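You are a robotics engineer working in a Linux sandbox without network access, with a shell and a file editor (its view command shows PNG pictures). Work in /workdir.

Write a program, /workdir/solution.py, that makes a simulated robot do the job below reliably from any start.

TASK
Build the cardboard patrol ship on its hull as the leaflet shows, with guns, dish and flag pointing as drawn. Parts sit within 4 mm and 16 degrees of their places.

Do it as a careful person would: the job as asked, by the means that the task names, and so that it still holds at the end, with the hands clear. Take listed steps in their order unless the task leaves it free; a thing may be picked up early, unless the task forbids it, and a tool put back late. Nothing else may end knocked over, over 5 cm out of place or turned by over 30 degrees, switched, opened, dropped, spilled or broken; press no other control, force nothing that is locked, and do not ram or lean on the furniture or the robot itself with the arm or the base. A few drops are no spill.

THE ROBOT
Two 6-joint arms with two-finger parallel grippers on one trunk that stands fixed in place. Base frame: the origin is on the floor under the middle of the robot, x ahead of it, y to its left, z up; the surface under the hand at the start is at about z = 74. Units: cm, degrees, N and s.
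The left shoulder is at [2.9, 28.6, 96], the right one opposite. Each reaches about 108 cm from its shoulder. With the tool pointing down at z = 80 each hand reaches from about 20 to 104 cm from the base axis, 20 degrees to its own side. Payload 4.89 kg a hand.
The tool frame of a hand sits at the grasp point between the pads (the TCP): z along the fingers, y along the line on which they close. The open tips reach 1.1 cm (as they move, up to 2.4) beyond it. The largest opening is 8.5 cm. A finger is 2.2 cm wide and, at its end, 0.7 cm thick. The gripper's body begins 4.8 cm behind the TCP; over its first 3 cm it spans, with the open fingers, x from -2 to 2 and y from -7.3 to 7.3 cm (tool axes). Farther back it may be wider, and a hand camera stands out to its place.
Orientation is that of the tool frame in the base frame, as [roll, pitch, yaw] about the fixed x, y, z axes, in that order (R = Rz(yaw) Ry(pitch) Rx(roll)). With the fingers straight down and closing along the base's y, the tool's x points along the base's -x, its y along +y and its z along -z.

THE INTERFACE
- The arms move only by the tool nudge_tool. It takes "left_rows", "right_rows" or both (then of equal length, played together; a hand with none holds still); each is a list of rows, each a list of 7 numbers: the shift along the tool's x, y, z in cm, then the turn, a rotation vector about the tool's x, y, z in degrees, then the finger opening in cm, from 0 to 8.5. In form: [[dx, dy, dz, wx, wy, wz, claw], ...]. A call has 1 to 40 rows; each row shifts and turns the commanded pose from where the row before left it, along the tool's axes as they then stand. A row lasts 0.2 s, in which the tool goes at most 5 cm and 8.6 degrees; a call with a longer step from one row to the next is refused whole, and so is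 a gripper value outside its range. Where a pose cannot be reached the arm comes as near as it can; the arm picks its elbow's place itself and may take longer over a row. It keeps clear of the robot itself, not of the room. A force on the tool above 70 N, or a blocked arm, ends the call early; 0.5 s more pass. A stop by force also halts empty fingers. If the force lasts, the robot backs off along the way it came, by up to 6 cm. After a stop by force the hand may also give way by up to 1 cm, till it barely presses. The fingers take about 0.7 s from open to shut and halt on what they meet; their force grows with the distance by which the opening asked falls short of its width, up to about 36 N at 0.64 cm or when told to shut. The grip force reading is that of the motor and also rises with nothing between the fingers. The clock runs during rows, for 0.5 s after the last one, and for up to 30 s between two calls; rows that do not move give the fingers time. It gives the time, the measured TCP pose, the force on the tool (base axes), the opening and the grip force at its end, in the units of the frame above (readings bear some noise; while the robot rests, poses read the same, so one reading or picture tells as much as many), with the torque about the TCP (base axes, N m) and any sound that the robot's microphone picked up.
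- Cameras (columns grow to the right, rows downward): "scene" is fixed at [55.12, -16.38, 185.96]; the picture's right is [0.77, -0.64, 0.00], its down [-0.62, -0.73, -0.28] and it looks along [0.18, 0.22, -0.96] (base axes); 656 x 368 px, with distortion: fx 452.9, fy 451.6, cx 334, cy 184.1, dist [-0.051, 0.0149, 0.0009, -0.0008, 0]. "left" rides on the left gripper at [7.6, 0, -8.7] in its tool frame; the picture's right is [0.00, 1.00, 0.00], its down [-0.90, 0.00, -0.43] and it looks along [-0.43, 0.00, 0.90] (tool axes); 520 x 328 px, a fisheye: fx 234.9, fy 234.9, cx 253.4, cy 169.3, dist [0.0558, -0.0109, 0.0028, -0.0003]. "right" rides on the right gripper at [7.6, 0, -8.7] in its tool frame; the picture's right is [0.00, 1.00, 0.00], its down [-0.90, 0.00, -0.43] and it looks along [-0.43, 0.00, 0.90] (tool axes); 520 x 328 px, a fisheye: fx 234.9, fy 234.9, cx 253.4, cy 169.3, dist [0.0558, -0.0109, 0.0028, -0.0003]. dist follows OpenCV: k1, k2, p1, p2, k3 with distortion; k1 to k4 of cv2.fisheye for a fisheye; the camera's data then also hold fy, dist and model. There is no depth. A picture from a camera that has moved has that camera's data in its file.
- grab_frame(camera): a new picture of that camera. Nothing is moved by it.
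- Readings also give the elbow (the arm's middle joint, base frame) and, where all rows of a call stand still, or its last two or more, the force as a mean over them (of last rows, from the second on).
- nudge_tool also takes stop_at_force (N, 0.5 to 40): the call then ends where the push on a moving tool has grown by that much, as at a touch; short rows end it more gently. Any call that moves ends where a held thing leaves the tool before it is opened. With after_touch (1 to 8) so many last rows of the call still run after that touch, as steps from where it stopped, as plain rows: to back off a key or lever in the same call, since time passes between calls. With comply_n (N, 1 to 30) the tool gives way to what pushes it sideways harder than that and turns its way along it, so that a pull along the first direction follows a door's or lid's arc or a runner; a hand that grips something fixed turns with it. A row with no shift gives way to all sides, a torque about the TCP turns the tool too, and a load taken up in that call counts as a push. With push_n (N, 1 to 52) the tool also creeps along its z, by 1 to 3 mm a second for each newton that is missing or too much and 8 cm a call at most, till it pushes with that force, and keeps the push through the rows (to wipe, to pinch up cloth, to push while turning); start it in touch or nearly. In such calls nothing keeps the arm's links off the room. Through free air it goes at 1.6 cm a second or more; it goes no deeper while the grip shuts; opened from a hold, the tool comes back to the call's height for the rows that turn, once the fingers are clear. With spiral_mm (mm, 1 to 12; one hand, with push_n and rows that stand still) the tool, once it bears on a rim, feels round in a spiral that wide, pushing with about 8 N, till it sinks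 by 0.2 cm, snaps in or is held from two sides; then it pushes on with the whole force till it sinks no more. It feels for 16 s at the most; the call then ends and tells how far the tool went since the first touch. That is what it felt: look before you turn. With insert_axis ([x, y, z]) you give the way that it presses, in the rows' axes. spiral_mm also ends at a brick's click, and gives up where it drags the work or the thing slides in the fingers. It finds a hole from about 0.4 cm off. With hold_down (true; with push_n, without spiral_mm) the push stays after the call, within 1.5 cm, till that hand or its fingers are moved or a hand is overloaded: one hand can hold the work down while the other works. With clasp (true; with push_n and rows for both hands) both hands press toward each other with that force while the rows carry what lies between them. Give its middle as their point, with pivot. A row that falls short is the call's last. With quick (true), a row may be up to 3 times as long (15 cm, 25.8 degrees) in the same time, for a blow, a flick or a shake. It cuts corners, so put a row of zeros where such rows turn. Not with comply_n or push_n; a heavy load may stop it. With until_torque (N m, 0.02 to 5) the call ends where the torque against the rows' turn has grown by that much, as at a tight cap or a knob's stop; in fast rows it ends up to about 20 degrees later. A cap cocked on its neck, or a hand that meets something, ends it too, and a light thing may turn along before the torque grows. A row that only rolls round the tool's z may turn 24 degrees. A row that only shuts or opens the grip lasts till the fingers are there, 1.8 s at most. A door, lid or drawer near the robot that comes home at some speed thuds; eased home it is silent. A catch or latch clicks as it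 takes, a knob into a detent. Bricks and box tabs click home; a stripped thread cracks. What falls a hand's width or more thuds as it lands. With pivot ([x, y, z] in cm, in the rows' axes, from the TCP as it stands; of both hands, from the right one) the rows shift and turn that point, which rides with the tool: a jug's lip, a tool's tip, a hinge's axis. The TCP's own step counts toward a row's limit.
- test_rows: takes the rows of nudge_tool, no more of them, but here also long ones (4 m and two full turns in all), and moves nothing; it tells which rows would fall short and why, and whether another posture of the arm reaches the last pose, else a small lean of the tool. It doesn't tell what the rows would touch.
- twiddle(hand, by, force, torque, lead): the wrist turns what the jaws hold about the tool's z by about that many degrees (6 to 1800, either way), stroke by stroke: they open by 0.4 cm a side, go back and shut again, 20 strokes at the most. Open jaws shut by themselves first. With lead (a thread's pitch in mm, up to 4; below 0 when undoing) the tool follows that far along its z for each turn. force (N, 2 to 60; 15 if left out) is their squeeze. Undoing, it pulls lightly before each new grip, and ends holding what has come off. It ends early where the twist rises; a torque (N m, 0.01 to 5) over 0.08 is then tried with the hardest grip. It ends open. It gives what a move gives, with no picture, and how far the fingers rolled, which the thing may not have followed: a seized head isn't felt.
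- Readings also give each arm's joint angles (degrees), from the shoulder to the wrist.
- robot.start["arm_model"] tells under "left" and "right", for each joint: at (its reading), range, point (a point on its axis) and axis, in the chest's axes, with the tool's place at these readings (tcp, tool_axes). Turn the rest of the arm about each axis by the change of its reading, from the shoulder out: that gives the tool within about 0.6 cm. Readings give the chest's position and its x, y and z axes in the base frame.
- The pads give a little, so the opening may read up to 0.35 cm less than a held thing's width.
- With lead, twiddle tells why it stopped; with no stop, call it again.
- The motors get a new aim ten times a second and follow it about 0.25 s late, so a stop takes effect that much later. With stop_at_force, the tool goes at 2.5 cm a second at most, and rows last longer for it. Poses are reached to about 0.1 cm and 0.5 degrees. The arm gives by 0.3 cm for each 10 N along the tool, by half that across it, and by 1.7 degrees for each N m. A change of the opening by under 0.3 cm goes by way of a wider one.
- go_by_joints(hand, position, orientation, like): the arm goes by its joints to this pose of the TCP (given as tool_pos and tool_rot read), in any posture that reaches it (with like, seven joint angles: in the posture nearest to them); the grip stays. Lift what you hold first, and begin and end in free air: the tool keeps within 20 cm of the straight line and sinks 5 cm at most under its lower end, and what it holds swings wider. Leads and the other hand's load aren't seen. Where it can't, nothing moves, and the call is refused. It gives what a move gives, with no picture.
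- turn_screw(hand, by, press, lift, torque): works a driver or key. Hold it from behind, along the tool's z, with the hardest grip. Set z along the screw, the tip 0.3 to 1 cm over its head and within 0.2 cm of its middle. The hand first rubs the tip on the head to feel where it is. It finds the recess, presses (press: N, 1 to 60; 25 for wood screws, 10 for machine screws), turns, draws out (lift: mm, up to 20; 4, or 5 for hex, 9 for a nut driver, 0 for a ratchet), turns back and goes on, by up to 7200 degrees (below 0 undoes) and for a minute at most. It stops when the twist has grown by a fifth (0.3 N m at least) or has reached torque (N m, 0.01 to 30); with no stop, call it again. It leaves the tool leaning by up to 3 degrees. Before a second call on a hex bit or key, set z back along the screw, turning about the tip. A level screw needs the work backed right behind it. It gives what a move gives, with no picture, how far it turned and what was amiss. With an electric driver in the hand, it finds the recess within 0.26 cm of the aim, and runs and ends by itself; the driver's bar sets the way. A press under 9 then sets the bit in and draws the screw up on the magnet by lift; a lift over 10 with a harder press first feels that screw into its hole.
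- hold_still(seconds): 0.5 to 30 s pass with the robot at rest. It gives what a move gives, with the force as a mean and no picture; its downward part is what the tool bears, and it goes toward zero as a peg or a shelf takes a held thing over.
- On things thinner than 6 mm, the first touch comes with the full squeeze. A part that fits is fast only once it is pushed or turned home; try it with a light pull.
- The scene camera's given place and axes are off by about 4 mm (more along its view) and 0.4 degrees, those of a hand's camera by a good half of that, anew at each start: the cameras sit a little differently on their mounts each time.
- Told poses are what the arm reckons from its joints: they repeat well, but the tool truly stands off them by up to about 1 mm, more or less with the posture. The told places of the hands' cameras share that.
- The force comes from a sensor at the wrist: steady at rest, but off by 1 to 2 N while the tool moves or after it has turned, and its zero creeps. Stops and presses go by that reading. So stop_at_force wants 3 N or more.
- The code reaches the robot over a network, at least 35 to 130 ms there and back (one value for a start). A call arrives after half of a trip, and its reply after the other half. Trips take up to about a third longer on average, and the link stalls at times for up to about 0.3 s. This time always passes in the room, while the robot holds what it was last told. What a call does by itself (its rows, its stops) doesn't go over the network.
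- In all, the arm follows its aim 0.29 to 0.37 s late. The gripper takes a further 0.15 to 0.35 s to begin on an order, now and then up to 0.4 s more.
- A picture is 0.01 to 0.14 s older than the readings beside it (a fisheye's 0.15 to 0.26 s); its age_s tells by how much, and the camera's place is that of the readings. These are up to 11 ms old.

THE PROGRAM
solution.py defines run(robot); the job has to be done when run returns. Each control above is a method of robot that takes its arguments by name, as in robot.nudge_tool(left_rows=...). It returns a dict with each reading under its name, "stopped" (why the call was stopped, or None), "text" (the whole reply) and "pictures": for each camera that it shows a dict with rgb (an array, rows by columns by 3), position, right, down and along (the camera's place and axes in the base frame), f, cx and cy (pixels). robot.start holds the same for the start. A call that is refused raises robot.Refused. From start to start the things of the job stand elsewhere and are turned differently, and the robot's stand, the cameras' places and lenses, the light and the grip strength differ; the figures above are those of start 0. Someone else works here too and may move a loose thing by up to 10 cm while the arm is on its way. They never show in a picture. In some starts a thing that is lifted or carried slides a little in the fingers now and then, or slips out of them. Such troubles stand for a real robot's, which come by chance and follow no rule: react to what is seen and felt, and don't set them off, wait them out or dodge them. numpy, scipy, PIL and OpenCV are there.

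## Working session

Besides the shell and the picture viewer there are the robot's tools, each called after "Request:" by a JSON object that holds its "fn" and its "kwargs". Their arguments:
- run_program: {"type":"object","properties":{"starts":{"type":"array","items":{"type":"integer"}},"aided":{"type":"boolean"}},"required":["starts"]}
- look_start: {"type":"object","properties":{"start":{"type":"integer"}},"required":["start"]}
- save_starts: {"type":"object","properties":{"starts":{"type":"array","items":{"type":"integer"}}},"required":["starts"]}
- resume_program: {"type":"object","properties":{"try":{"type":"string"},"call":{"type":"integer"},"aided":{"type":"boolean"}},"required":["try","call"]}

Start 0 reads:
clock: 0.0
left_tool_pos: [53.35, 17.31, 110.48]
left_tool_rot: [-180.0, 0.0, -180.0]
left_contact_force: [0.0, 0.0, 0.0]
left_moment: [0.0, 0.0, 0.0]
left_gripper_width: 8.52
left_finger_force: 0.0
left_joint angles: [13.0, 3.6, 0.0, 91.9, 95.4, 90.0, 12.9]
left_elbow: [8.39, 40.7, 138.41]
right_tool_pos: [56.23, -26.16, 107.12]
right_tool_rot: [-180.0, 0.0, 180.0]
right_contact_force: [0.0, 0.0, 0.0]
right_moment: [0.0, 0.0, 0.0]
right_gripper_width: 8.52
right_finger_force: 0.1
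right_joint angles: [2.8, 3.2, 0.0, 97.2, 100.4, 90.0, 2.7]
right_elbow: [8.39, -41.19, 138.43]
chest position: [-0.0, 0.01, 96.01]
chest axes: [[1.0, 0.0, 0.0], [0.0, 1.0, 0.0], [0.0, 0.0, 1.0]]
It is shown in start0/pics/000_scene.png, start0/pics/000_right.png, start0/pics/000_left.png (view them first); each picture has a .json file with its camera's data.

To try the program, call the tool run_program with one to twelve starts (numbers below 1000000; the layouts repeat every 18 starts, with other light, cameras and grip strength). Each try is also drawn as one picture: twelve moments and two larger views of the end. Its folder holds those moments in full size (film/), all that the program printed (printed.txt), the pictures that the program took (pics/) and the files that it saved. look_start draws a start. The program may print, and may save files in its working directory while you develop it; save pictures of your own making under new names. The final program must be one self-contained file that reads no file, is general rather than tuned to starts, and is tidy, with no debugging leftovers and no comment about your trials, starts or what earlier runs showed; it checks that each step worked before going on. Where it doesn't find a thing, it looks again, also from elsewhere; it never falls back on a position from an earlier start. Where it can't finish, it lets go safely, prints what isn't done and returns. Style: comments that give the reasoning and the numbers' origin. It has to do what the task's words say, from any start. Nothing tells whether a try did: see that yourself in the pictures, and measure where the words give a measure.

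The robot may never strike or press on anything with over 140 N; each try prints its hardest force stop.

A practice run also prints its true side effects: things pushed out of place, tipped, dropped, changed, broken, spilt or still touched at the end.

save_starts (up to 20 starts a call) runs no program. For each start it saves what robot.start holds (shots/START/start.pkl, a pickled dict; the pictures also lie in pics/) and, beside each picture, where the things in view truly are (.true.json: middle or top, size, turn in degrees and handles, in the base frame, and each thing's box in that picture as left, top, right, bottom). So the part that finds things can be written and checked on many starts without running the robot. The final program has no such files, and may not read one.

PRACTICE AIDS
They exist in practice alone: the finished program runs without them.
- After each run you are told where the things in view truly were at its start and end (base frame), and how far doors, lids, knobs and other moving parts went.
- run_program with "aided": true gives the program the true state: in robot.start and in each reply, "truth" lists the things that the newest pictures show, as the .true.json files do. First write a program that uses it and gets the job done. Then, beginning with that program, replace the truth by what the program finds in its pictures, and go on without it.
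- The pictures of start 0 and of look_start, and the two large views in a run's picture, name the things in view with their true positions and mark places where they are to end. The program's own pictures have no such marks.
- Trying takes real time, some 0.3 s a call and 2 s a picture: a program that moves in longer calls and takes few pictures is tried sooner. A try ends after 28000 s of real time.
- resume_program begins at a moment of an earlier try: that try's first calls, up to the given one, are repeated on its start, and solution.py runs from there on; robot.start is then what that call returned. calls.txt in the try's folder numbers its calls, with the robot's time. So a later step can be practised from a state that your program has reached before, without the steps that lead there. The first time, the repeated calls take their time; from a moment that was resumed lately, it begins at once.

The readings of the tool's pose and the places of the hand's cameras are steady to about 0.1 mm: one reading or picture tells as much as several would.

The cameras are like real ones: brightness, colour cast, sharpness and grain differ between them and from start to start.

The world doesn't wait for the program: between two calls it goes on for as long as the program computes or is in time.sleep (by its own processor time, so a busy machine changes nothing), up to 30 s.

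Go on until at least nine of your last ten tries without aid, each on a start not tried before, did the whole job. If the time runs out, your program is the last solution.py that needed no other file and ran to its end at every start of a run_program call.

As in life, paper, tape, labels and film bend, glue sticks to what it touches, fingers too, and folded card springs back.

```bash
cd /workdir; ls -laR . | head -60; nproc; free -g
```

```text
.:
total 16
drwxr-xr-x  4 agent agent 4096 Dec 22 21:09 .
drwxr-xr-x 22 root  root  4096 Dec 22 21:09 ..
drwxr-xr-x  2 agent agent 4096 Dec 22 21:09 pics
drwxr-xr-x  3 agent agent 4096 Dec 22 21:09 start0

./pics:
total 8
drwxr-xr-x 2 agent agent 4096 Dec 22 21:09 .
drwxr-xr-x 4 agent agent 4096 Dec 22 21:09 ..

./start0:
total 12
drwxr-xr-x 3 agent agent 4096 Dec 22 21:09 .
drwxr-xr-x 4 agent agent 4096 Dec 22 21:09 ..
drwxr-xr-x 2 agent agent 4096 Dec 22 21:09 pics

./start0/pics:
total 884
drwxr-xr-x 2 agent agent   4096 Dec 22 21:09 .
drwxr-xr-x 3 agent agent   4096 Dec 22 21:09 ..
-rw-r--r-- 1 agent agent    272 Jan  1  1970 000_left.json
-rw-r--r-- 1 agent agent 247812 Jan  1  1970 000_left.png
-rw-r--r-- 1 agent agent    269 Jan  1  1970 000_right.json
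-rw-r--r-- 1 agent agent 229790 Jan  1  1970 000_right.png
-rw-r--r-- 1 agent agent    274 Jan  1  1970 000_scene.json
-rw-r--r-- 1 agent agent 398399 Jan  1  1970 000_scene.png
2
               total        used        free      shared  buff/cache   available
Mem:               3           0           3           0           0           3
Swap:              0           0           0
```

View /workdir/start0/pics/000_scene.png

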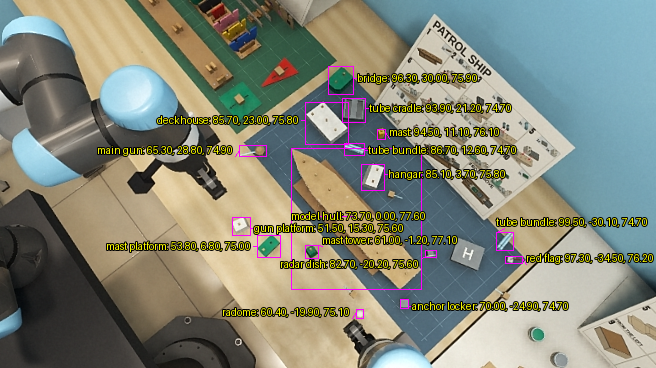

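View /workdir/start0/pics/000_right.png

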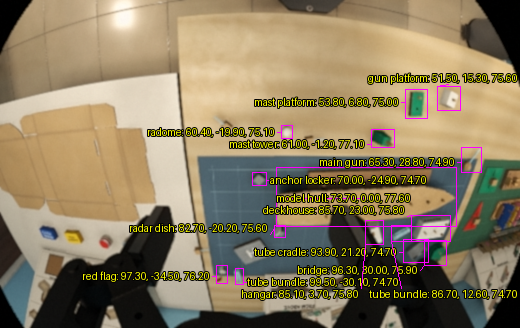

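View /workdir/start0/pics/000_left.png

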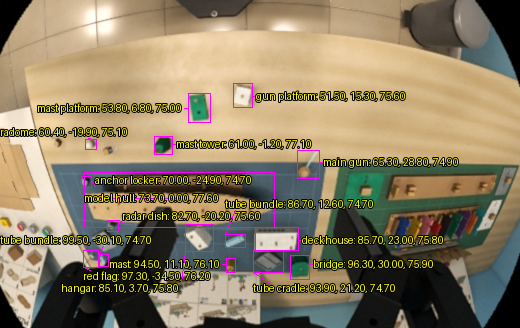

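Request:
{"fn": "save_starts", "kwargs": {"starts": [0,1,2,3,4,5,6,7,8,9,10,11,12,13,14,15,16,17]}}

```text
shots/0: start.pkl, pics/000_scene.true.json, pics/000_right.true.json, pics/000_left.true.json
shots/1: start.pkl, pics/000_scene.true.json, pics/000_right.true.json, pics/000_left.true.json
shots/2: start.pkl, pics/000_scene.true.json, pics/000_right.true.json, pics/000_left.true.json
shots/3: start.pkl, pics/000_scene.true.json, pics/000_right.true.json, pics/000_left.true.json
shots/4: start.pkl, pics/000_scene.true.json, pics/000_right.true.json, pics/000_left.true.json
shots/5: start.pkl, pics/000_scene.true.json, pics/000_right.true.json, pics/000_left.true.json
shots/6: start.pkl, pics/000_scene.true.json, pics/000_right.true.json, pics/000_left.true.json
shots/7: start.pkl, pics/000_scene.true.json, pics/000_right.true.json, pics/000_left.true.json
shots/8: start.pkl, pics/000_scene.true.json, pics/000_right.true.json, pics/000_left.true.json
shots/9: start.pkl, pics/000_scene.true.json, pics/000_right.true.json, pics/000_left.true.json
shots/10: start.pkl, pics/000_scene.true.json, pics/000_right.true.json, pics/000_left.true.json
shots/11: start.pkl, pics/000_scene.true.json, pics/000_right.true.json, pics/000_left.true.json
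shots/12: start.pkl, pics/000_scene.true.json, pics/000_right.true.json, pics/000_left.true.json
shots/13: start.pkl, pics/000_scene.true.json, pics/000_right.true.json, pics/000_left.true.json
shots/14: start.pkl, pics/000_scene.true.json, pics/000_right.true.json, pics/000_left.true.json
shots/15: start.pkl, pics/000_scene.true.json, pics/000_right.true.json, pics/000_left.true.json
shots/16: start.pkl, pics/000_scene.true.json, pics/000_right.true.json, pics/000_left.true.json
shots/17: start.pkl, pics/000_scene.true.json, pics/000_right.true.json, pics/000_left.true.json
```

```bash
cd /workdir; cat start0/pics/*.json; ls -R shots | head -40; python3 -c "import sys,numpy,scipy,cv2;print(sys.version,numpy.__version__,scipy.__version__,cv2.__version__)"; pip list 2>/dev/null; which gcc g++ cc
```

```text
{"position": [45.72, 17.21, 119.35], "right": [0.0008, 1.0, -0.0011], "down": [0.9023, -0.0003, 0.4311], "along": [0.4311, -0.0013, -0.9023], "f": 234.9, "cx": 253.4, "cy": 169.3, "fy": 234.9, "dist": [0.0558, -0.0109, 0.0028, -0.0003], "model": "fisheye", "age_s": 0.202}{"position": [48.7, -26.21, 115.78], "right": [-0.0005, 1.0, -0.0005], "down": [0.9024, 0.0007, 0.431], "along": [0.431, -0.0002, -0.9024], "f": 234.9, "cx": 253.4, "cy": 169.3, "fy": 234.9, "dist": [0.0558, -0.0109, 0.0028, -0.0003], "model": "fisheye", "age_s": 0.19}{"position": [55.12, -16.38, 185.96], "right": [0.7651, -0.6439, 0.0], "down": [-0.6177, -0.7341, -0.282], "along": [0.1816, 0.2158, -0.9594], "f": 452.9, "cx": 334.0, "cy": 184.1, "fy": 451.6, "dist": [-0.051, 0.0149, 0.0009, -0.0008, 0], "model": "radial", "age_s": 0.085}shots:
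0
1
10
11
12
13
14
15
16
17
2
3
4
5
6
7
8
9

shots/0:
pics
start.pkl

shots/0/pics:
000_left.json
000_left.png
000_left.true.json
000_right.json
000_right.png
000_right.true.json
000_scene.json
000_scene.png
000_scene.true.json

shots/1:
pics
start.pkl

shots/1/pics:
3.13.15 (main, Aug  5 2026, 12:25:43) [GCC 15.3.0] 2.3.5 1.16.1 4.12.0which: no gcc in (/usr/local/sbin:/usr/local/bin:/usr/sbin:/usr/bin:/sbin:/bin)
which: no g++ in (/usr/local/sbin:/usr/local/bin:/usr/sbin:/usr/bin:/sbin:/bin)
which: no cc in (/usr/local/sbin:/usr/local/bin:/usr/sbin:/usr/bin:/sbin:/bin)
```

```bash
cd /workdir; cat shots/0/pics/000_scene.true.json; echo; python3 -c "
import pickle
d=pickle.load(open('shots/0/start.pkl','rb'))
for k,v in d.items():
    if k!='pictures': print(k,':',v)
for k,v in d['pictures'].items():
    print(k,{a:(b if a!='rgb' else b.shape) for a,b in v.items()})
"; python3 -c "help('modules')" 2>/dev/null | tail -70
```

```text
{"time_s": 0.0, "things": [{"name": "model hull", "centre": [73.7, 0.0, 77.6], "size": [43.0, 11.0, 7.3], "yaw": -89.0, "tilt": 0, "foot_top_z": [74.0, 81.3], "box": [291, 148, 421, 289]}, {"name": "deckhouse", "centre": [85.7, 23.0, 75.8], "size": [10.6, 5.8, 3.7], "yaw": -90.0, "tilt": 0, "foot_top_z": [74.0, 77.7], "box": [305, 102, 348, 144]}, {"name": "bridge", "centre": [96.3, 30.0, 75.9], "size": [6.2, 4.6, 3.9], "yaw": 7.0, "tilt": 0, "foot_top_z": [74.0, 77.9], "box": [328, 66, 353, 94]}, {"name": "mast tower", "centre": [61.0, -1.2, 77.1], "size": [2.4, 2.4, 6.2], "yaw": -6.0, "tilt": 0, "foot_top_z": [74.0, 80.2], "box": [305, 245, 318, 258]}, {"name": "mast platform", "centre": [53.8, 6.8, 75.0], "size": [5.0, 3.0, 2.0], "yaw": 6.0, "tilt": 0, "foot_top_z": [74.0, 76.0], "box": [257, 235, 280, 257]}, {"name": "mast", "centre": [94.5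, 11.1, 76.1], "size": [1.4, 1.4, 4.2], "yaw": -115.0, "tilt": 0, "foot_top_z": [74.0, 78.2], "box": [377, 129, 385, 139]}, {"name": "radar dish", "centre": [82.7, -20.2, 75.6], "size": [1.5, 2.6, 3.2], "yaw": 60.0, "tilt": 0, "foot_top_z": [74.0, 77.2], "box": [425, 250, 436, 257]}, {"name": "red flag", "centre": [97.3, -34.5, 76.2], "size": [2.4, 1.3, 4.4], "yaw": -56.0, "tilt": 0, "foot_top_z": [74.0, 78.4], "box": [505, 256, 522, 263]}, {"name": "radome", "centre": [60.4, -19.9, 75.1], "size": [1.8, 1.8, 2.2], "yaw": -141.0, "tilt": 0, "foot_top_z": [74.0, 76.2], "box": [356, 309, 363, 318]}, {"name": "gun platform", "centre": [51.5, 15.3, 75.6], "size": [3.8, 3.0, 3.2], "yaw": 167.0, "tilt": 0, "foot_top_z": [74.0, 77.2], "box": [232, 217, 250, 235]}, {"name": "main gun", "centre": [65.3, 28.8, 74.9], "size": [6.9, 2.5, 1.9], "yaw": -22.0, "tilt": 0, "foot_top_z": [74.0, 75.9], "box": [239, 145, 266, 156]}, {"name": "anchor locker", "centre": [70.0, -24.9, 74.7], "size": [1.8, 1.8, 1.5], "yaw": 49.0, "tilt": 0, "foot_top_z": [74.0, 75.5], "box": [400, 299, 408, 308]}, {"name": "tube cradle", "centre": [93.9, 21.2, 74.7], "size": [5.4, 5.8, 1.5], "yaw": 134.0, "tilt": 0, "foot_top_z": [74.0, 75.5], "box": [342, 98, 365, 122]}, {"name": "tube bundle", "centre": [99.5, -30.1, 74.7], "size": [1.4, 5.0, 1.4], "yaw": 97.0, "tilt": 0, "foot_top_z": [74.0, 75.4], "box": [496, 232, 513, 250]}, {"name": "tube bundle", "centre": [86.7, 12.6, 74.7], "size": [1.4, 5.0, 1.4], "yaw": 30.0, "tilt": 0, "foot_top_z": [74.0, 75.4], "box": [344, 143, 364, 155]}, {"name": "hangar", "centre": [85.1, 3.7, 75.8], "size": [4.0, 5.8, 3.6], "yaw": -61.0, "tilt": 0, "foot_top_z": [74.0, 77.6], "box": [361, 164, 384, 190]}]}
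stopped : None
text : clock: 0.0
left_tool_pos: [53.35, 17.31, 110.48]
left_tool_rot: [-180.0, 0.0, -180.0]
left_contact_force: [0.0, 0.0, 0.0]
left_moment: [0.0, 0.0, 0.0]
left_gripper_width: 8.52
left_finger_force: 0.0
left_joint angles: [13.0, 3.6, 0.0, 91.9, 95.4, 90.0, 12.9]
left_elbow: [8.39, 40.7, 138.41]
right_tool_pos: [56.23, -26.16, 107.12]
right_tool_rot: [-180.0, 0.0, 180.0]
right_contact_force: [0.0, 0.0, 0.0]
right_moment: [0.0, 0.0, 0.0]
right_gripper_width: 8.52
right_finger_force: 0.1
right_joint angles: [2.8, 3.2, 0.0, 97.2, 100.4, 90.0, 2.7]
right_elbow: [8.39, -41.19, 138.43]
chest position: [-0.0, 0.01, 96.01]
chest axes: [[1.0, 0.0, 0.0], [0.0, 1.0, 0.0], [0.0, 0.0, 1.0]]
clock : 0.0
left_tool_pos : [53.35, 17.31, 110.48]
left_tool_rot : [-180.0, 0.0, -180.0]
left_contact_force : [0.0, 0.0, 0.0]
left_moment : [0.0, 0.0, 0.0]
left_gripper_width : 8.52
left_finger_force : 0.0
left_joint angles : [13.0, 3.6, 0.0, 91.9, 95.4, 90.0, 12.9]
left_elbow : [8.39, 40.7, 138.41]
right_tool_pos : [56.23, -26.16, 107.12]
right_tool_rot : [-180.0, 0.0, 180.0]
right_contact_force : [0.0, 0.0, 0.0]
right_moment : [0.0, 0.0, 0.0]
right_gripper_width : 8.52
right_finger_force : 0.1
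right_joint angles : [2.8, 3.2, 0.0, 97.2, 100.4, 90.0, 2.7]
right_elbow : [8.39, -41.19, 138.43]
chest position : [-0.0, 0.01, 96.01]
chest axes : [[1.0, 0.0, 0.0], [0.0, 1.0, 0.0], [0.0, 0.0, 1.0]]
arm_model : {'left': {'at': [12.98, 3.6, 0.0, 91.85, 95.44, 89.95, 12.95], 'range': [[-170.0, 170.0], [-95.0, 112.0], [0.0, 0.0], [2.0, 164.0], [-66.0, 273.0], [-170.0, 170.0], [-175.0, 175.0]], 'point': [[6.0, 42.0, 0.0], [2.9, 28.55, 0.0], [2.9, 28.55, 0.0], [8.45, 40.72, 42.42], [46.47, 31.95, 38.69], [43.62, 19.57, 38.69], [53.36, 17.32, 28.69]], 'axis': [[0.0, 0.0, -1.0], [0.2247, 0.9744, 0.0], [0.0, 0.0, 0.0], [0.2247, 0.9744, 0.0], [-0.2247, -0.9744, 0.0], [0.9744, -0.2247, -0.0003], [0.0005, 0.0008, 1.0]], 'slides': [False, False, False, False, False, False, False], 'tcp': [53.35, 17.31, 14.48], 'tool_axes': [[-1.0, 0.0006, 0.0005], [0.0006, 1.0, -0.0008], [-0.0005, -0.0008, -1.0]]}, 'right': {'at': [2.76, 3.23, 0.0, 97.22, 100.43, 90.0, 2.71], 'range': [[-170.0, 170.0], [-95.0, 112.0], [0.0, 0.0], [2.0, 164.0], [-66.0, 273.0], [-170.0, 170.0], [-175.0, 175.0]], 'point': [[6.0, -42.0, 0.0], [5.34, -28.22, 0.0], [5.34, -28.22, 0.0], [8.36, -41.19, 42.43], [46.86, -39.33, 35.32], [46.25, -26.64, 35.32], [56.24, -26.16, 25.32]], 'axis': [[0.0, 0.0, 1.0], [-0.0481, 0.9988, 0.0], [0.0, 0.0, 0.0], [-0.0481, 0.9988, 0.0], [0.0481, -0.9988, 0.0], [-0.9988, -0.0481, 0.0003], [-0.0003, 0.0, -1.0]], 'slides': [False, False, False, False, False, False, False], 'tcp': [56.23, -26.16, 11.12], 'tool_axes': [[-1.0, -0.0008, 0.0003], [-0.0008, 1.0, 0.0], [-0.0003, 0.0, -1.0]]}}
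scene {'position': array([ 55.12, -16.38, 185.96]), 'right': array([ 0.7651, -0.6439,  0.    ]), 'down': array([-0.6177, -0.7341, -0.282 ]), 'along': array([ 0.1816,  0.2158, -0.9594]), 'f': 452.9, 'cx': 334.0, 'cy': 184.1, 'fy': 451.6, 'dist': array([-0.051 ,  0.0149,  0.0009, -0.0008,  0.    ]), 'model': 'radial', 'age_s': 0.085, 'rgb': (368, 656, 3)}
right {'position': array([ 48.7 , -26.21, 115.78]), 'right': array([-5.e-04,  1.e+00, -5.e-04]), 'down': array([9.024e-01, 7.000e-04, 4.310e-01]), 'along': array([ 4.310e-01, -2.000e-04, -9.024e-01]), 'f': 234.9, 'cx': 253.4, 'cy': 169.3, 'fy': 234.9, 'dist': array([ 0.0558, -0.0109,  0.0028, -0.0003]), 'model': 'fisheye', 'age_s': 0.19, 'rgb': (328, 520, 3)}
left {'position': array([ 45.72,  17.21, 119.35]), 'right': array([ 8.0e-04,  1.0e+00, -1.1e-03]), 'down': array([ 9.023e-01, -3.000e-04,  4.311e-01]), 'along': array([ 0.4311, -0.0013, -0.9023]), 'f': 234.9, 'cx': 253.4, 'cy': 169.3, 'fy': 234.9, 'dist': array([ 0.0558, -0.0109,  0.0028, -0.0003]), 'model': 'fisheye', 'age_s': 0.202, 'rgb': (328, 520, 3)}
_blake2             _testclinic_limited gettext             shlex
_bz2                _testexternalinspection glfw                shutil
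_codecs             _testimportmultiple glob                signal
_codecs_cn          _testinternalcapi   graphlib            site
_codecs_hk          _testlimitedcapi    grp                 smtplib
_codecs_iso2022     _testmultiphase     gzip                socket
_codecs_jp          _testsinglephase    hashlib             socketserver
_codecs_kr          _thread             heapq               sqlite3
_codecs_tw          _threading_local    hmac                sre_compile
_collections        _tokenize           html                sre_constants
_collections_abc    _tracemalloc        http                sre_parse
_colorize           _typing             idlelib             ssl
_compat_pickle      _uuid               imaplib             stat
_compression        _warnings           importlib           statistics
_contextvars        _weakref            importlib_resources string
_csv                _weakrefset         inspect             stringprep
_ctypes             _xxtestfuzz         io                  struct
_ctypes_test        _zoneinfo           ipaddress           subprocess
_curses             abc                 itertools           symtable
_curses_panel       absl                json                sys
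_datetime           antigravity         keyword             sysconfig
_dbm                argparse            linecache           syslog
_decimal            array               locale              tabnanny
_elementtree        ast                 logging             tarfile
_functools          asyncio             lzma                tempfile
_gdbm               atexit              mailbox             termios
_hashlib            base64              marshal             test
_heapq              bdb                 math                textwrap
_imp                binascii            mimetypes           this
_interpchannels     bisect              mmap                threading
_interpqueues       builtins            modulefinder        time
_interpreters       bz2                 mujoco              timeit
_io                 cProfile            multiprocessing     tkinter
_ios_support        calendar            netrc               token
_json               cmath               ntpath              tokenize
_locale             cmd                 nturl2path          tomllib
_lsprof             code                numbers             trace
_lzma               codecs              numpy               traceback
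_markupbase         codeop              opcode              tracemalloc
_md5                collections         operator            tty
_multibytecodec     colorsys            optparse            turtle
_multiprocessing    compileall          os                  turtledemo
_opcode             concurrent          pathlib             types
_opcode_metadata    configparser        pdb                 typing
_operator           contextlib          pickle              typing_extensions
_osx_support        contextvars         pickletools         unicodedata
_pickle             copy                pkgutil             unittest
_posixshmem         copyreg             platform            urllib
_posixsubprocess    csv                 plistlib            uuid
_py_abc             ctypes              poplib              venv
_pydatetime         curses              posix               warnings
_pydecimal          cv2                 posixpath           wave
_pyio               dataclasses         pprint              weakref
_pylong             datetime            profile             webbrowser
_pyrepl             dbm                 pstats              wsgiref
_queue              decimal             pty                 xml
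_random             difflib             pwd                 xmlrpc
_sha1               dis                 py_compile          xxlimited
_sha2               doctest             pyclbr              xxlimited_35
_sha3               email               pydoc               xxsubtype
_signal             encodings           pydoc_data          zipapp
_sitebuiltins       ensurepip           pyexpat             zipfile
_socket             enum                queue               zipimport
_sqlite3            errno               quopri              zipp
_sre                etils               random              zlib
_ssl                faulthandler        re                  zoneinfo

Enter any module name to get more help.  Or, type "modules spam" to search
for modules whose name or summary contain the string "spam".
```

```bash
cd /workdir; mkdir -p tmp; python3 -c "
import cv2
for s in (0,1,2,3):
    im=cv2.imread(f'shots/{s}/pics/000_scene.png')
    cv2.imwrite(f'tmp/s{s}.png',cv2.resize(im,None,fx=2.5,fy=2.5,interpolation=cv2.INTER_CUBIC))
"
```

```text
(no output)
```

View /workdir/tmp/s0.png

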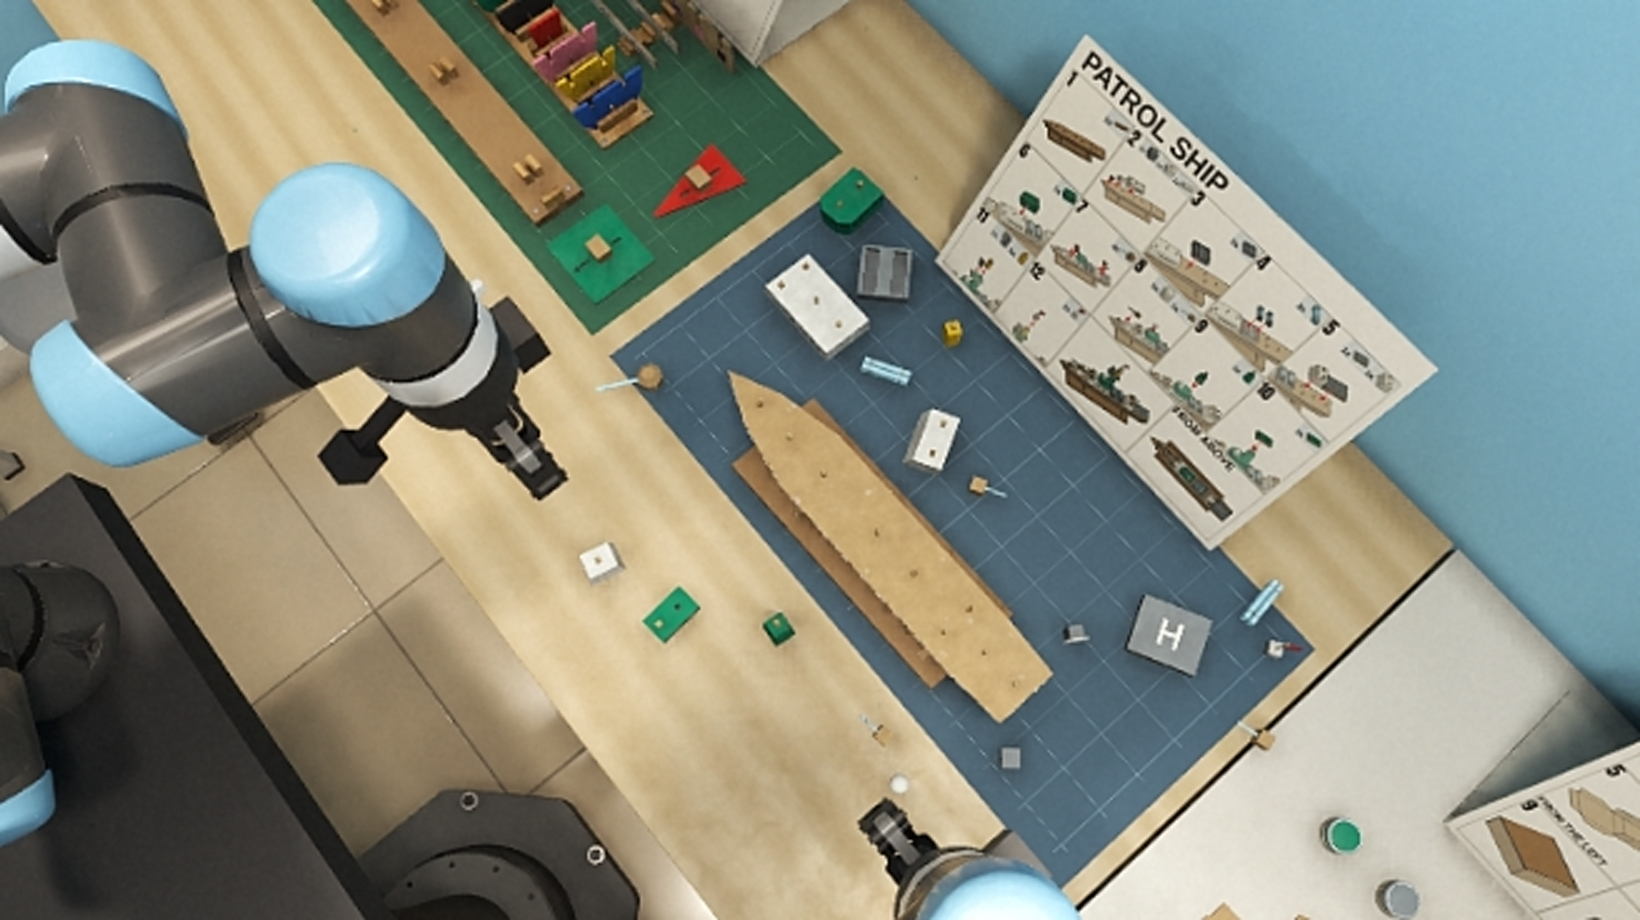

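View /workdir/tmp/s1.png

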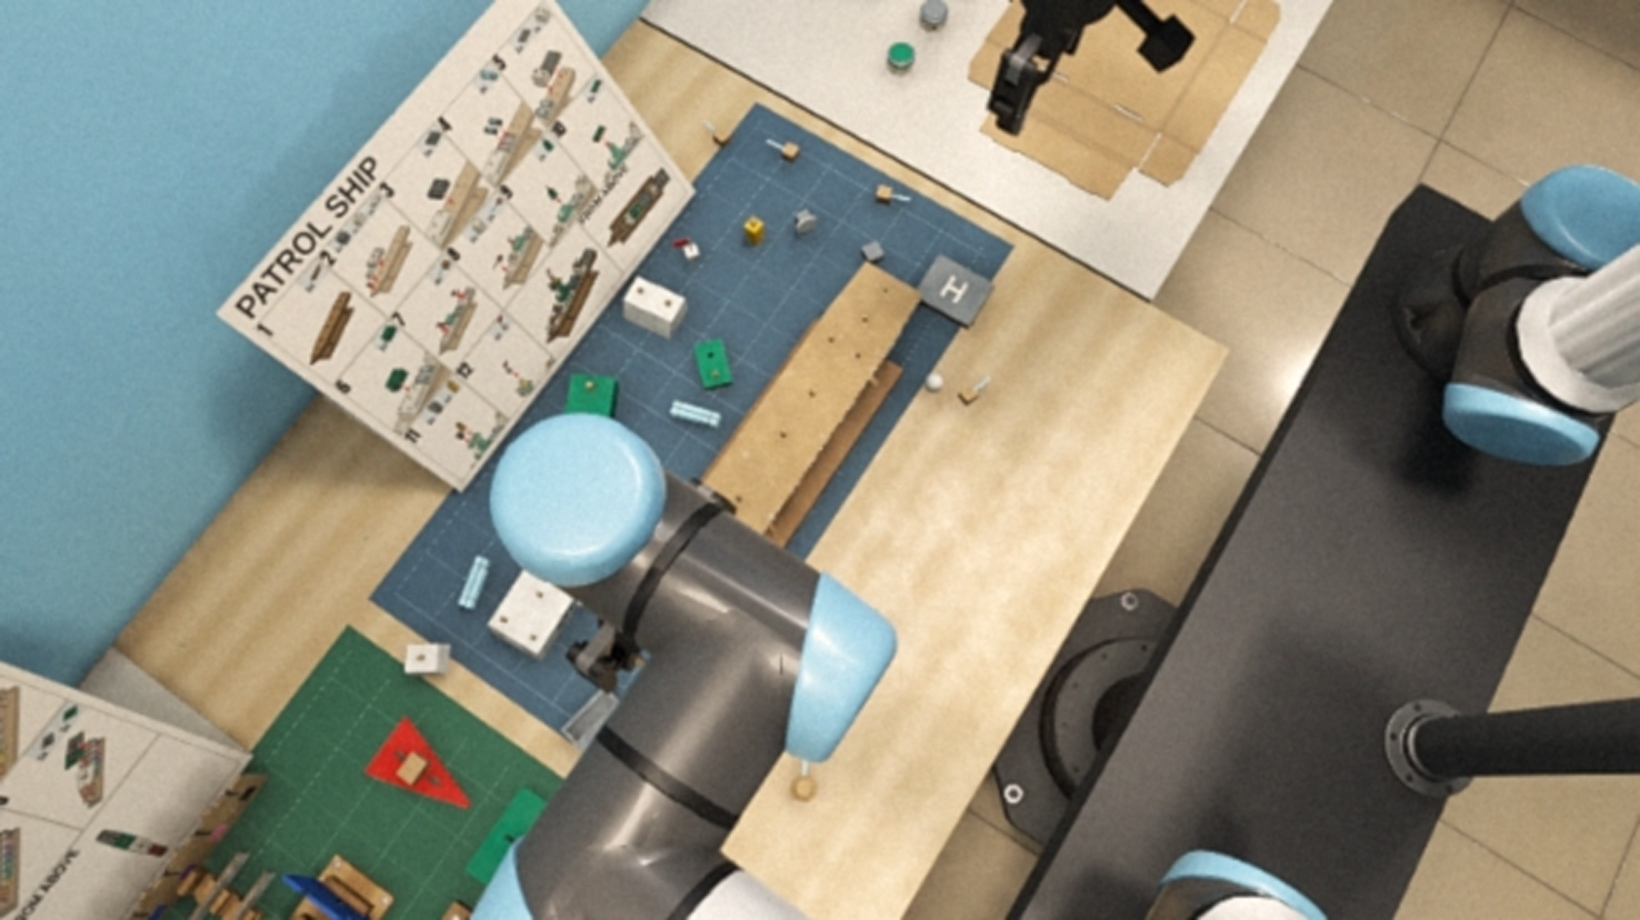

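```bash
cd /workdir; cat > tr.py <<'E'
import json,glob,sys
def truth(s):
    out=[]
    for c in ('scene','left','right'):
        for t in json.load(open(f'shots/{s}/pics/000_{c}.true.json'))['things']:
            if not any(o['name']==t['name'] and o.get('centre')==t.get('centre') for o in out): out.append(t)
    return out
if __name__=='__main__':
  for s in map(int,sys.argv[1:]):
    print(s)
    for t in truth(s): print('  ',{k:v for k,v in t.items() if k!='box'})
E
python3 tr.py 1 2; python3 -c "
from tr import *
for s in range(18):
    T=truth(s); print(s,len(T),T[0]['centre'],T[0]['yaw'],T[0]['size'],[t['name'] for t in T[16:]])
"
```

```text
1
   {'name': 'model hull', 'centre': [58.5, 8.0, 77.6], 'size': [43.0, 11.0, 7.3], 'yaw': -90.0, 'tilt': 0, 'foot_top_z': [74.0, 81.3]}
   {'name': 'deckhouse', 'centre': [70.1, 33.3, 75.8], 'size': [10.6, 5.8, 3.7], 'yaw': -87.0, 'tilt': 0, 'foot_top_z': [74.0, 77.7]}
   {'name': 'bridge', 'centre': [78.1, 14.4, 75.9], 'size': [6.2, 4.6, 3.9], 'yaw': -62.0, 'tilt': 0, 'foot_top_z': [74.0, 77.9]}
   {'name': 'mast tower', 'centre': [41.6, 17.7, 77.1], 'size': [2.4, 2.4, 6.2], 'yaw': 135.0, 'tilt': 0, 'foot_top_z': [74.0, 80.2]}
   {'name': 'mast platform', 'centre': [70.4, 3.3, 75.0], 'size': [5.0, 3.0, 2.0], 'yaw': -42.0, 'tilt': 0, 'foot_top_z': [74.0, 76.0]}
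   {'name': 'mast', 'centre': [75.3, -11.9, 76.1], 'size': [1.4, 1.4, 4.2], 'yaw': 85.0, 'tilt': 0, 'foot_top_z': [74.0, 78.2]}
   {'name': 'radar dish', 'centre': [71.4, -15.9, 75.6], 'size': [1.5, 2.6, 3.2], 'yaw': -30.0, 'tilt': 0, 'foot_top_z': [74.0, 77.2]}
   {'name': 'red flag', 'centre': [80.2, -5.9, 76.2], 'size': [2.4, 1.3, 4.4], 'yaw': 52.0, 'tilt': 0, 'foot_top_z': [74.0, 78.4]}
   {'name': 'radome', 'centre': [49.6, -7.6, 75.1], 'size': [1.8, 1.8, 2.2], 'yaw': -49.0, 'tilt': 0, 'foot_top_z': [74.0, 76.2]}
   {'name': 'gun platform', 'centre': [76.2, 44.3, 75.6], 'size': [3.8, 3.0, 3.2], 'yaw': -145.0, 'tilt': 0, 'foot_top_z': [74.0, 77.2]}
   {'name': 'main gun', 'centre': [39.6, 32.3, 74.9], 'size': [6.9, 2.5, 1.9], 'yaw': 121.0, 'tilt': 0, 'foot_top_z': [74.0, 75.9]}
   {'name': 'anchor locker', 'centre': [63.1, -17.0, 74.7], 'size': [1.8, 1.8, 1.5], 'yaw': -120.0, 'tilt': 0, 'foot_top_z': [74.0, 75.5]}
   {'name': 'tube cradle', 'centre': [57.8, 40.1, 74.7], 'size': [5.4, 5.8, 1.5], 'yaw': -10.0, 'tilt': 0, 'foot_top_z': [74.0, 75.5]}
   {'name': 'tube bundle', 'centre': [68.7, 9.0, 74.7], 'size': [1.4, 5.0, 1.4], 'yaw': -74.0, 'tilt': 0, 'foot_top_z': [74.0, 75.4]}
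   {'name': 'tube bundle', 'centre': [77.0, 35.6, 74.7], 'size': [1.4, 5.0, 1.4], 'yaw': -163.0, 'tilt': 0, 'foot_top_z': [74.0, 75.4]}
   {'name': 'hangar', 'centre': [79.3, 1.5, 75.8], 'size': [4.0, 5.8, 3.6], 'yaw': -83.0, 'tilt': 0, 'foot_top_z': [74.0, 77.6]}
2
   {'name': 'model hull', 'centre': [63.4, 13.6, 77.6], 'size': [43.0, 11.0, 7.3], 'yaw': -1.0, 'tilt': 0, 'foot_top_z': [74.0, 81.3]}
   {'name': 'deckhouse', 'centre': [60.6, 31.6, 75.8], 'size': [10.6, 5.8, 3.7], 'yaw': 91.0, 'tilt': 0, 'foot_top_z': [74.0, 77.7]}
   {'name': 'bridge', 'centre': [59.1, 1.9, 75.9], 'size': [6.2, 4.6, 3.9], 'yaw': 4.0, 'tilt': 0, 'foot_top_z': [74.0, 77.9]}
   {'name': 'mast tower', 'centre': [73.1, -11.7, 77.1], 'size': [2.4, 2.4, 6.2], 'yaw': 2.0, 'tilt': 0, 'foot_top_z': [74.0, 80.2]}
   {'name': 'mast platform', 'centre': [76.1, 1.6, 75.0], 'size': [5.0, 3.0, 2.0], 'yaw': 70.0, 'tilt': 0, 'foot_top_z': [74.0, 76.0]}
   {'name': 'mast', 'centre': [82.1, -23.5, 76.1], 'size': [1.4, 1.4, 4.2], 'yaw': 129.0, 'tilt': 0, 'foot_top_z': [74.0, 78.2]}
   {'name': 'radar dish', 'centre': [67.7, -12.4, 75.6], 'size': [1.5, 2.6, 3.2], 'yaw': -46.0, 'tilt': 0, 'foot_top_z': [74.0, 77.2]}
   {'name': 'red flag', 'centre': [55.1, -22.7, 76.2], 'size': [2.4, 1.3, 4.4], 'yaw': 101.0, 'tilt': 0, 'foot_top_z': [74.0, 78.4]}
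   {'name': 'radome', 'centre': [65.7, -31.0, 75.1], 'size': [1.8, 1.8, 2.2], 'yaw': 97.0, 'tilt': 0, 'foot_top_z': [74.0, 76.2]}
   {'name': 'gun platform', 'centre': [74.2, 24.7, 75.6], 'size': [3.8, 3.0, 3.2], 'yaw': -160.0, 'tilt': 0, 'foot_top_z': [74.0, 77.2]}
   {'name': 'main gun', 'centre': [87.0, 25.2, 74.9], 'size': [6.9, 2.5, 1.9], 'yaw': 54.0, 'tilt': 0, 'foot_top_z': [74.0, 75.9]}
   {'name': 'anchor locker', 'centre': [57.4, -34.7, 74.7], 'size': [1.8, 1.8, 1.5], 'yaw': 122.0, 'tilt': 0, 'foot_top_z': [74.0, 75.5]}
   {'name': 'tube cradle', 'centre': [90.3, 14.6, 74.7], 'size': [5.4, 5.8, 1.5], 'yaw': -72.0, 'tilt': 0, 'foot_top_z': [74.0, 75.5]}
   {'name': 'tube bundle', 'centre': [66.8, 0.1, 74.7], 'size': [1.4, 5.0, 1.4], 'yaw': -89.0, 'tilt': 0, 'foot_top_z': [74.0, 75.4]}
   {'name': 'tube bundle', 'centre': [82.1, -12.7, 74.7], 'size': [1.4, 5.0, 1.4], 'yaw': 24.0, 'tilt': 0, 'foot_top_z': [74.0, 75.4]}
   {'name': 'hangar', 'centre': [91.0, 0.6, 75.8], 'size': [4.0, 5.8, 3.6], 'yaw': -85.0, 'tilt': 0, 'foot_top_z': [74.0, 77.6]}
0 16 [73.7, 0.0, 77.6] -89.0 [43.0, 11.0, 7.3] []
1 16 [58.5, 8.0, 77.6] -90.0 [43.0, 11.0, 7.3] []
2 16 [63.4, 13.6, 77.6] -1.0 [43.0, 11.0, 7.3] []
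3 16 [61.8, 0.9, 77.6] -91.0 [43.0, 11.0, 7.3] []
4 16 [63.5, 8.0, 77.6] -90.0 [43.0, 11.0, 7.3] []
5 16 [63.5, 3.0, 77.6] -90.0 [43.0, 11.0, 7.3] []
6 16 [62.4, 17.4, 77.6] -89.0 [43.0, 11.0, 7.3] []
7 16 [72.9, -2.9, 77.6] -90.0 [43.0, 11.0, 7.3] []
8 16 [73.4, 11.0, 77.6] -90.0 [43.0, 11.0, 7.3] []
9 16 [73.5, 3.0, 77.6] -90.0 [43.0, 11.0, 7.3] []
10 16 [72.6, 4.4, 77.6] -89.0 [43.0, 11.0, 7.3] []
11 16 [73.5, -2.0, 77.6] -90.0 [43.0, 11.0, 7.3] []
12 16 [58.5, -7.0, 77.6] -90.0 [43.0, 11.0, 7.3] []
13 16 [61.1, -7.2, 77.6] -91.0 [43.0, 11.0, 7.3] []
14 16 [56.0, 7.4, 77.6] 71.0 [43.0, 11.0, 7.3] []
15 16 [64.2, 11.7, 77.6] -91.0 [43.0, 11.0, 7.3] []
16 16 [58.5, -2.0, 77.6] -90.0 [43.0, 11.0, 7.3] []
17 16 [66.5, -3.2, 77.6] 91.0 [43.0, 11.0, 7.3] []
```

```bash
cd /workdir; python3 -c "
import cv2,numpy as np
for k in range(3):
    ims=[cv2.imread(f'shots/{s}/pics/000_scene.png') for s in range(6*k,6*k+6)]
    ims=[cv2.resize(i,None,fx=1.5,fy=1.5,interpolation=cv2.INTER_CUBIC) for i in ims]
    for j,i in enumerate(ims): cv2.putText(i,str(6*k+j),(10,40),0,1.3,(0,0,255),3)
    cv2.imwrite(f'tmp/m{k}.png',np.vstack([np.hstack(ims[2*r:2*r+2]) for r in range(3)]))
"; python3 -c "
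import json
for s in range(18):
  for c in ('scene','left','right'):
    T=json.load(open(f'/workdir/shots/{s}/pics/000_{c}.true.json'))
    print(s,c,len(T['things']),set(t['name'] for t in T['things'])-{'model hull','deckhouse','bridge','mast tower','mast platform','mast','radar dish','red flag','radome','gun platform','main gun','anchor locker','tube cradle','tube bundle','hangar'},end=' | ')
  print()
"
```

```text
0 scene 16 set() | 0 left 16 set() | 0 right 16 set() | 
1 scene 16 set() | 1 left 16 set() | 1 right 16 set() | 
2 scene 16 set() | 2 left 16 set() | 2 right 16 set() | 
3 scene 16 set() | 3 left 16 set() | 3 right 16 set() | 
4 scene 16 set() | 4 left 16 set() | 4 right 16 set() | 
5 scene 16 set() | 5 left 16 set() | 5 right 16 set() | 
6 scene 16 set() | 6 left 16 set() | 6 right 16 set() | 
7 scene 16 set() | 7 left 16 set() | 7 right 16 set() | 
8 scene 16 set() | 8 left 16 set() | 8 right 16 set() | 
9 scene 16 set() | 9 left 16 set() | 9 right 16 set() | 
10 scene 16 set() | 10 left 16 set() | 10 right 16 set() | 
11 scene 16 set() | 11 left 16 set() | 11 right 16 set() | 
12 scene 16 set() | 12 left 16 set() | 12 right 16 set() | 
13 scene 16 set() | 13 left 16 set() | 13 right 16 set() | 
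14 scene 16 set() | 14 left 16 set() | 14 right 16 set() | 
15 scene 16 set() | 15 left 16 set() | 15 right 16 set() | 
16 scene 16 set() | 16 left 16 set() | 16 right 16 set() | 
17 scene 16 set() | 17 left 16 set() | 17 right 16 set() | 
```

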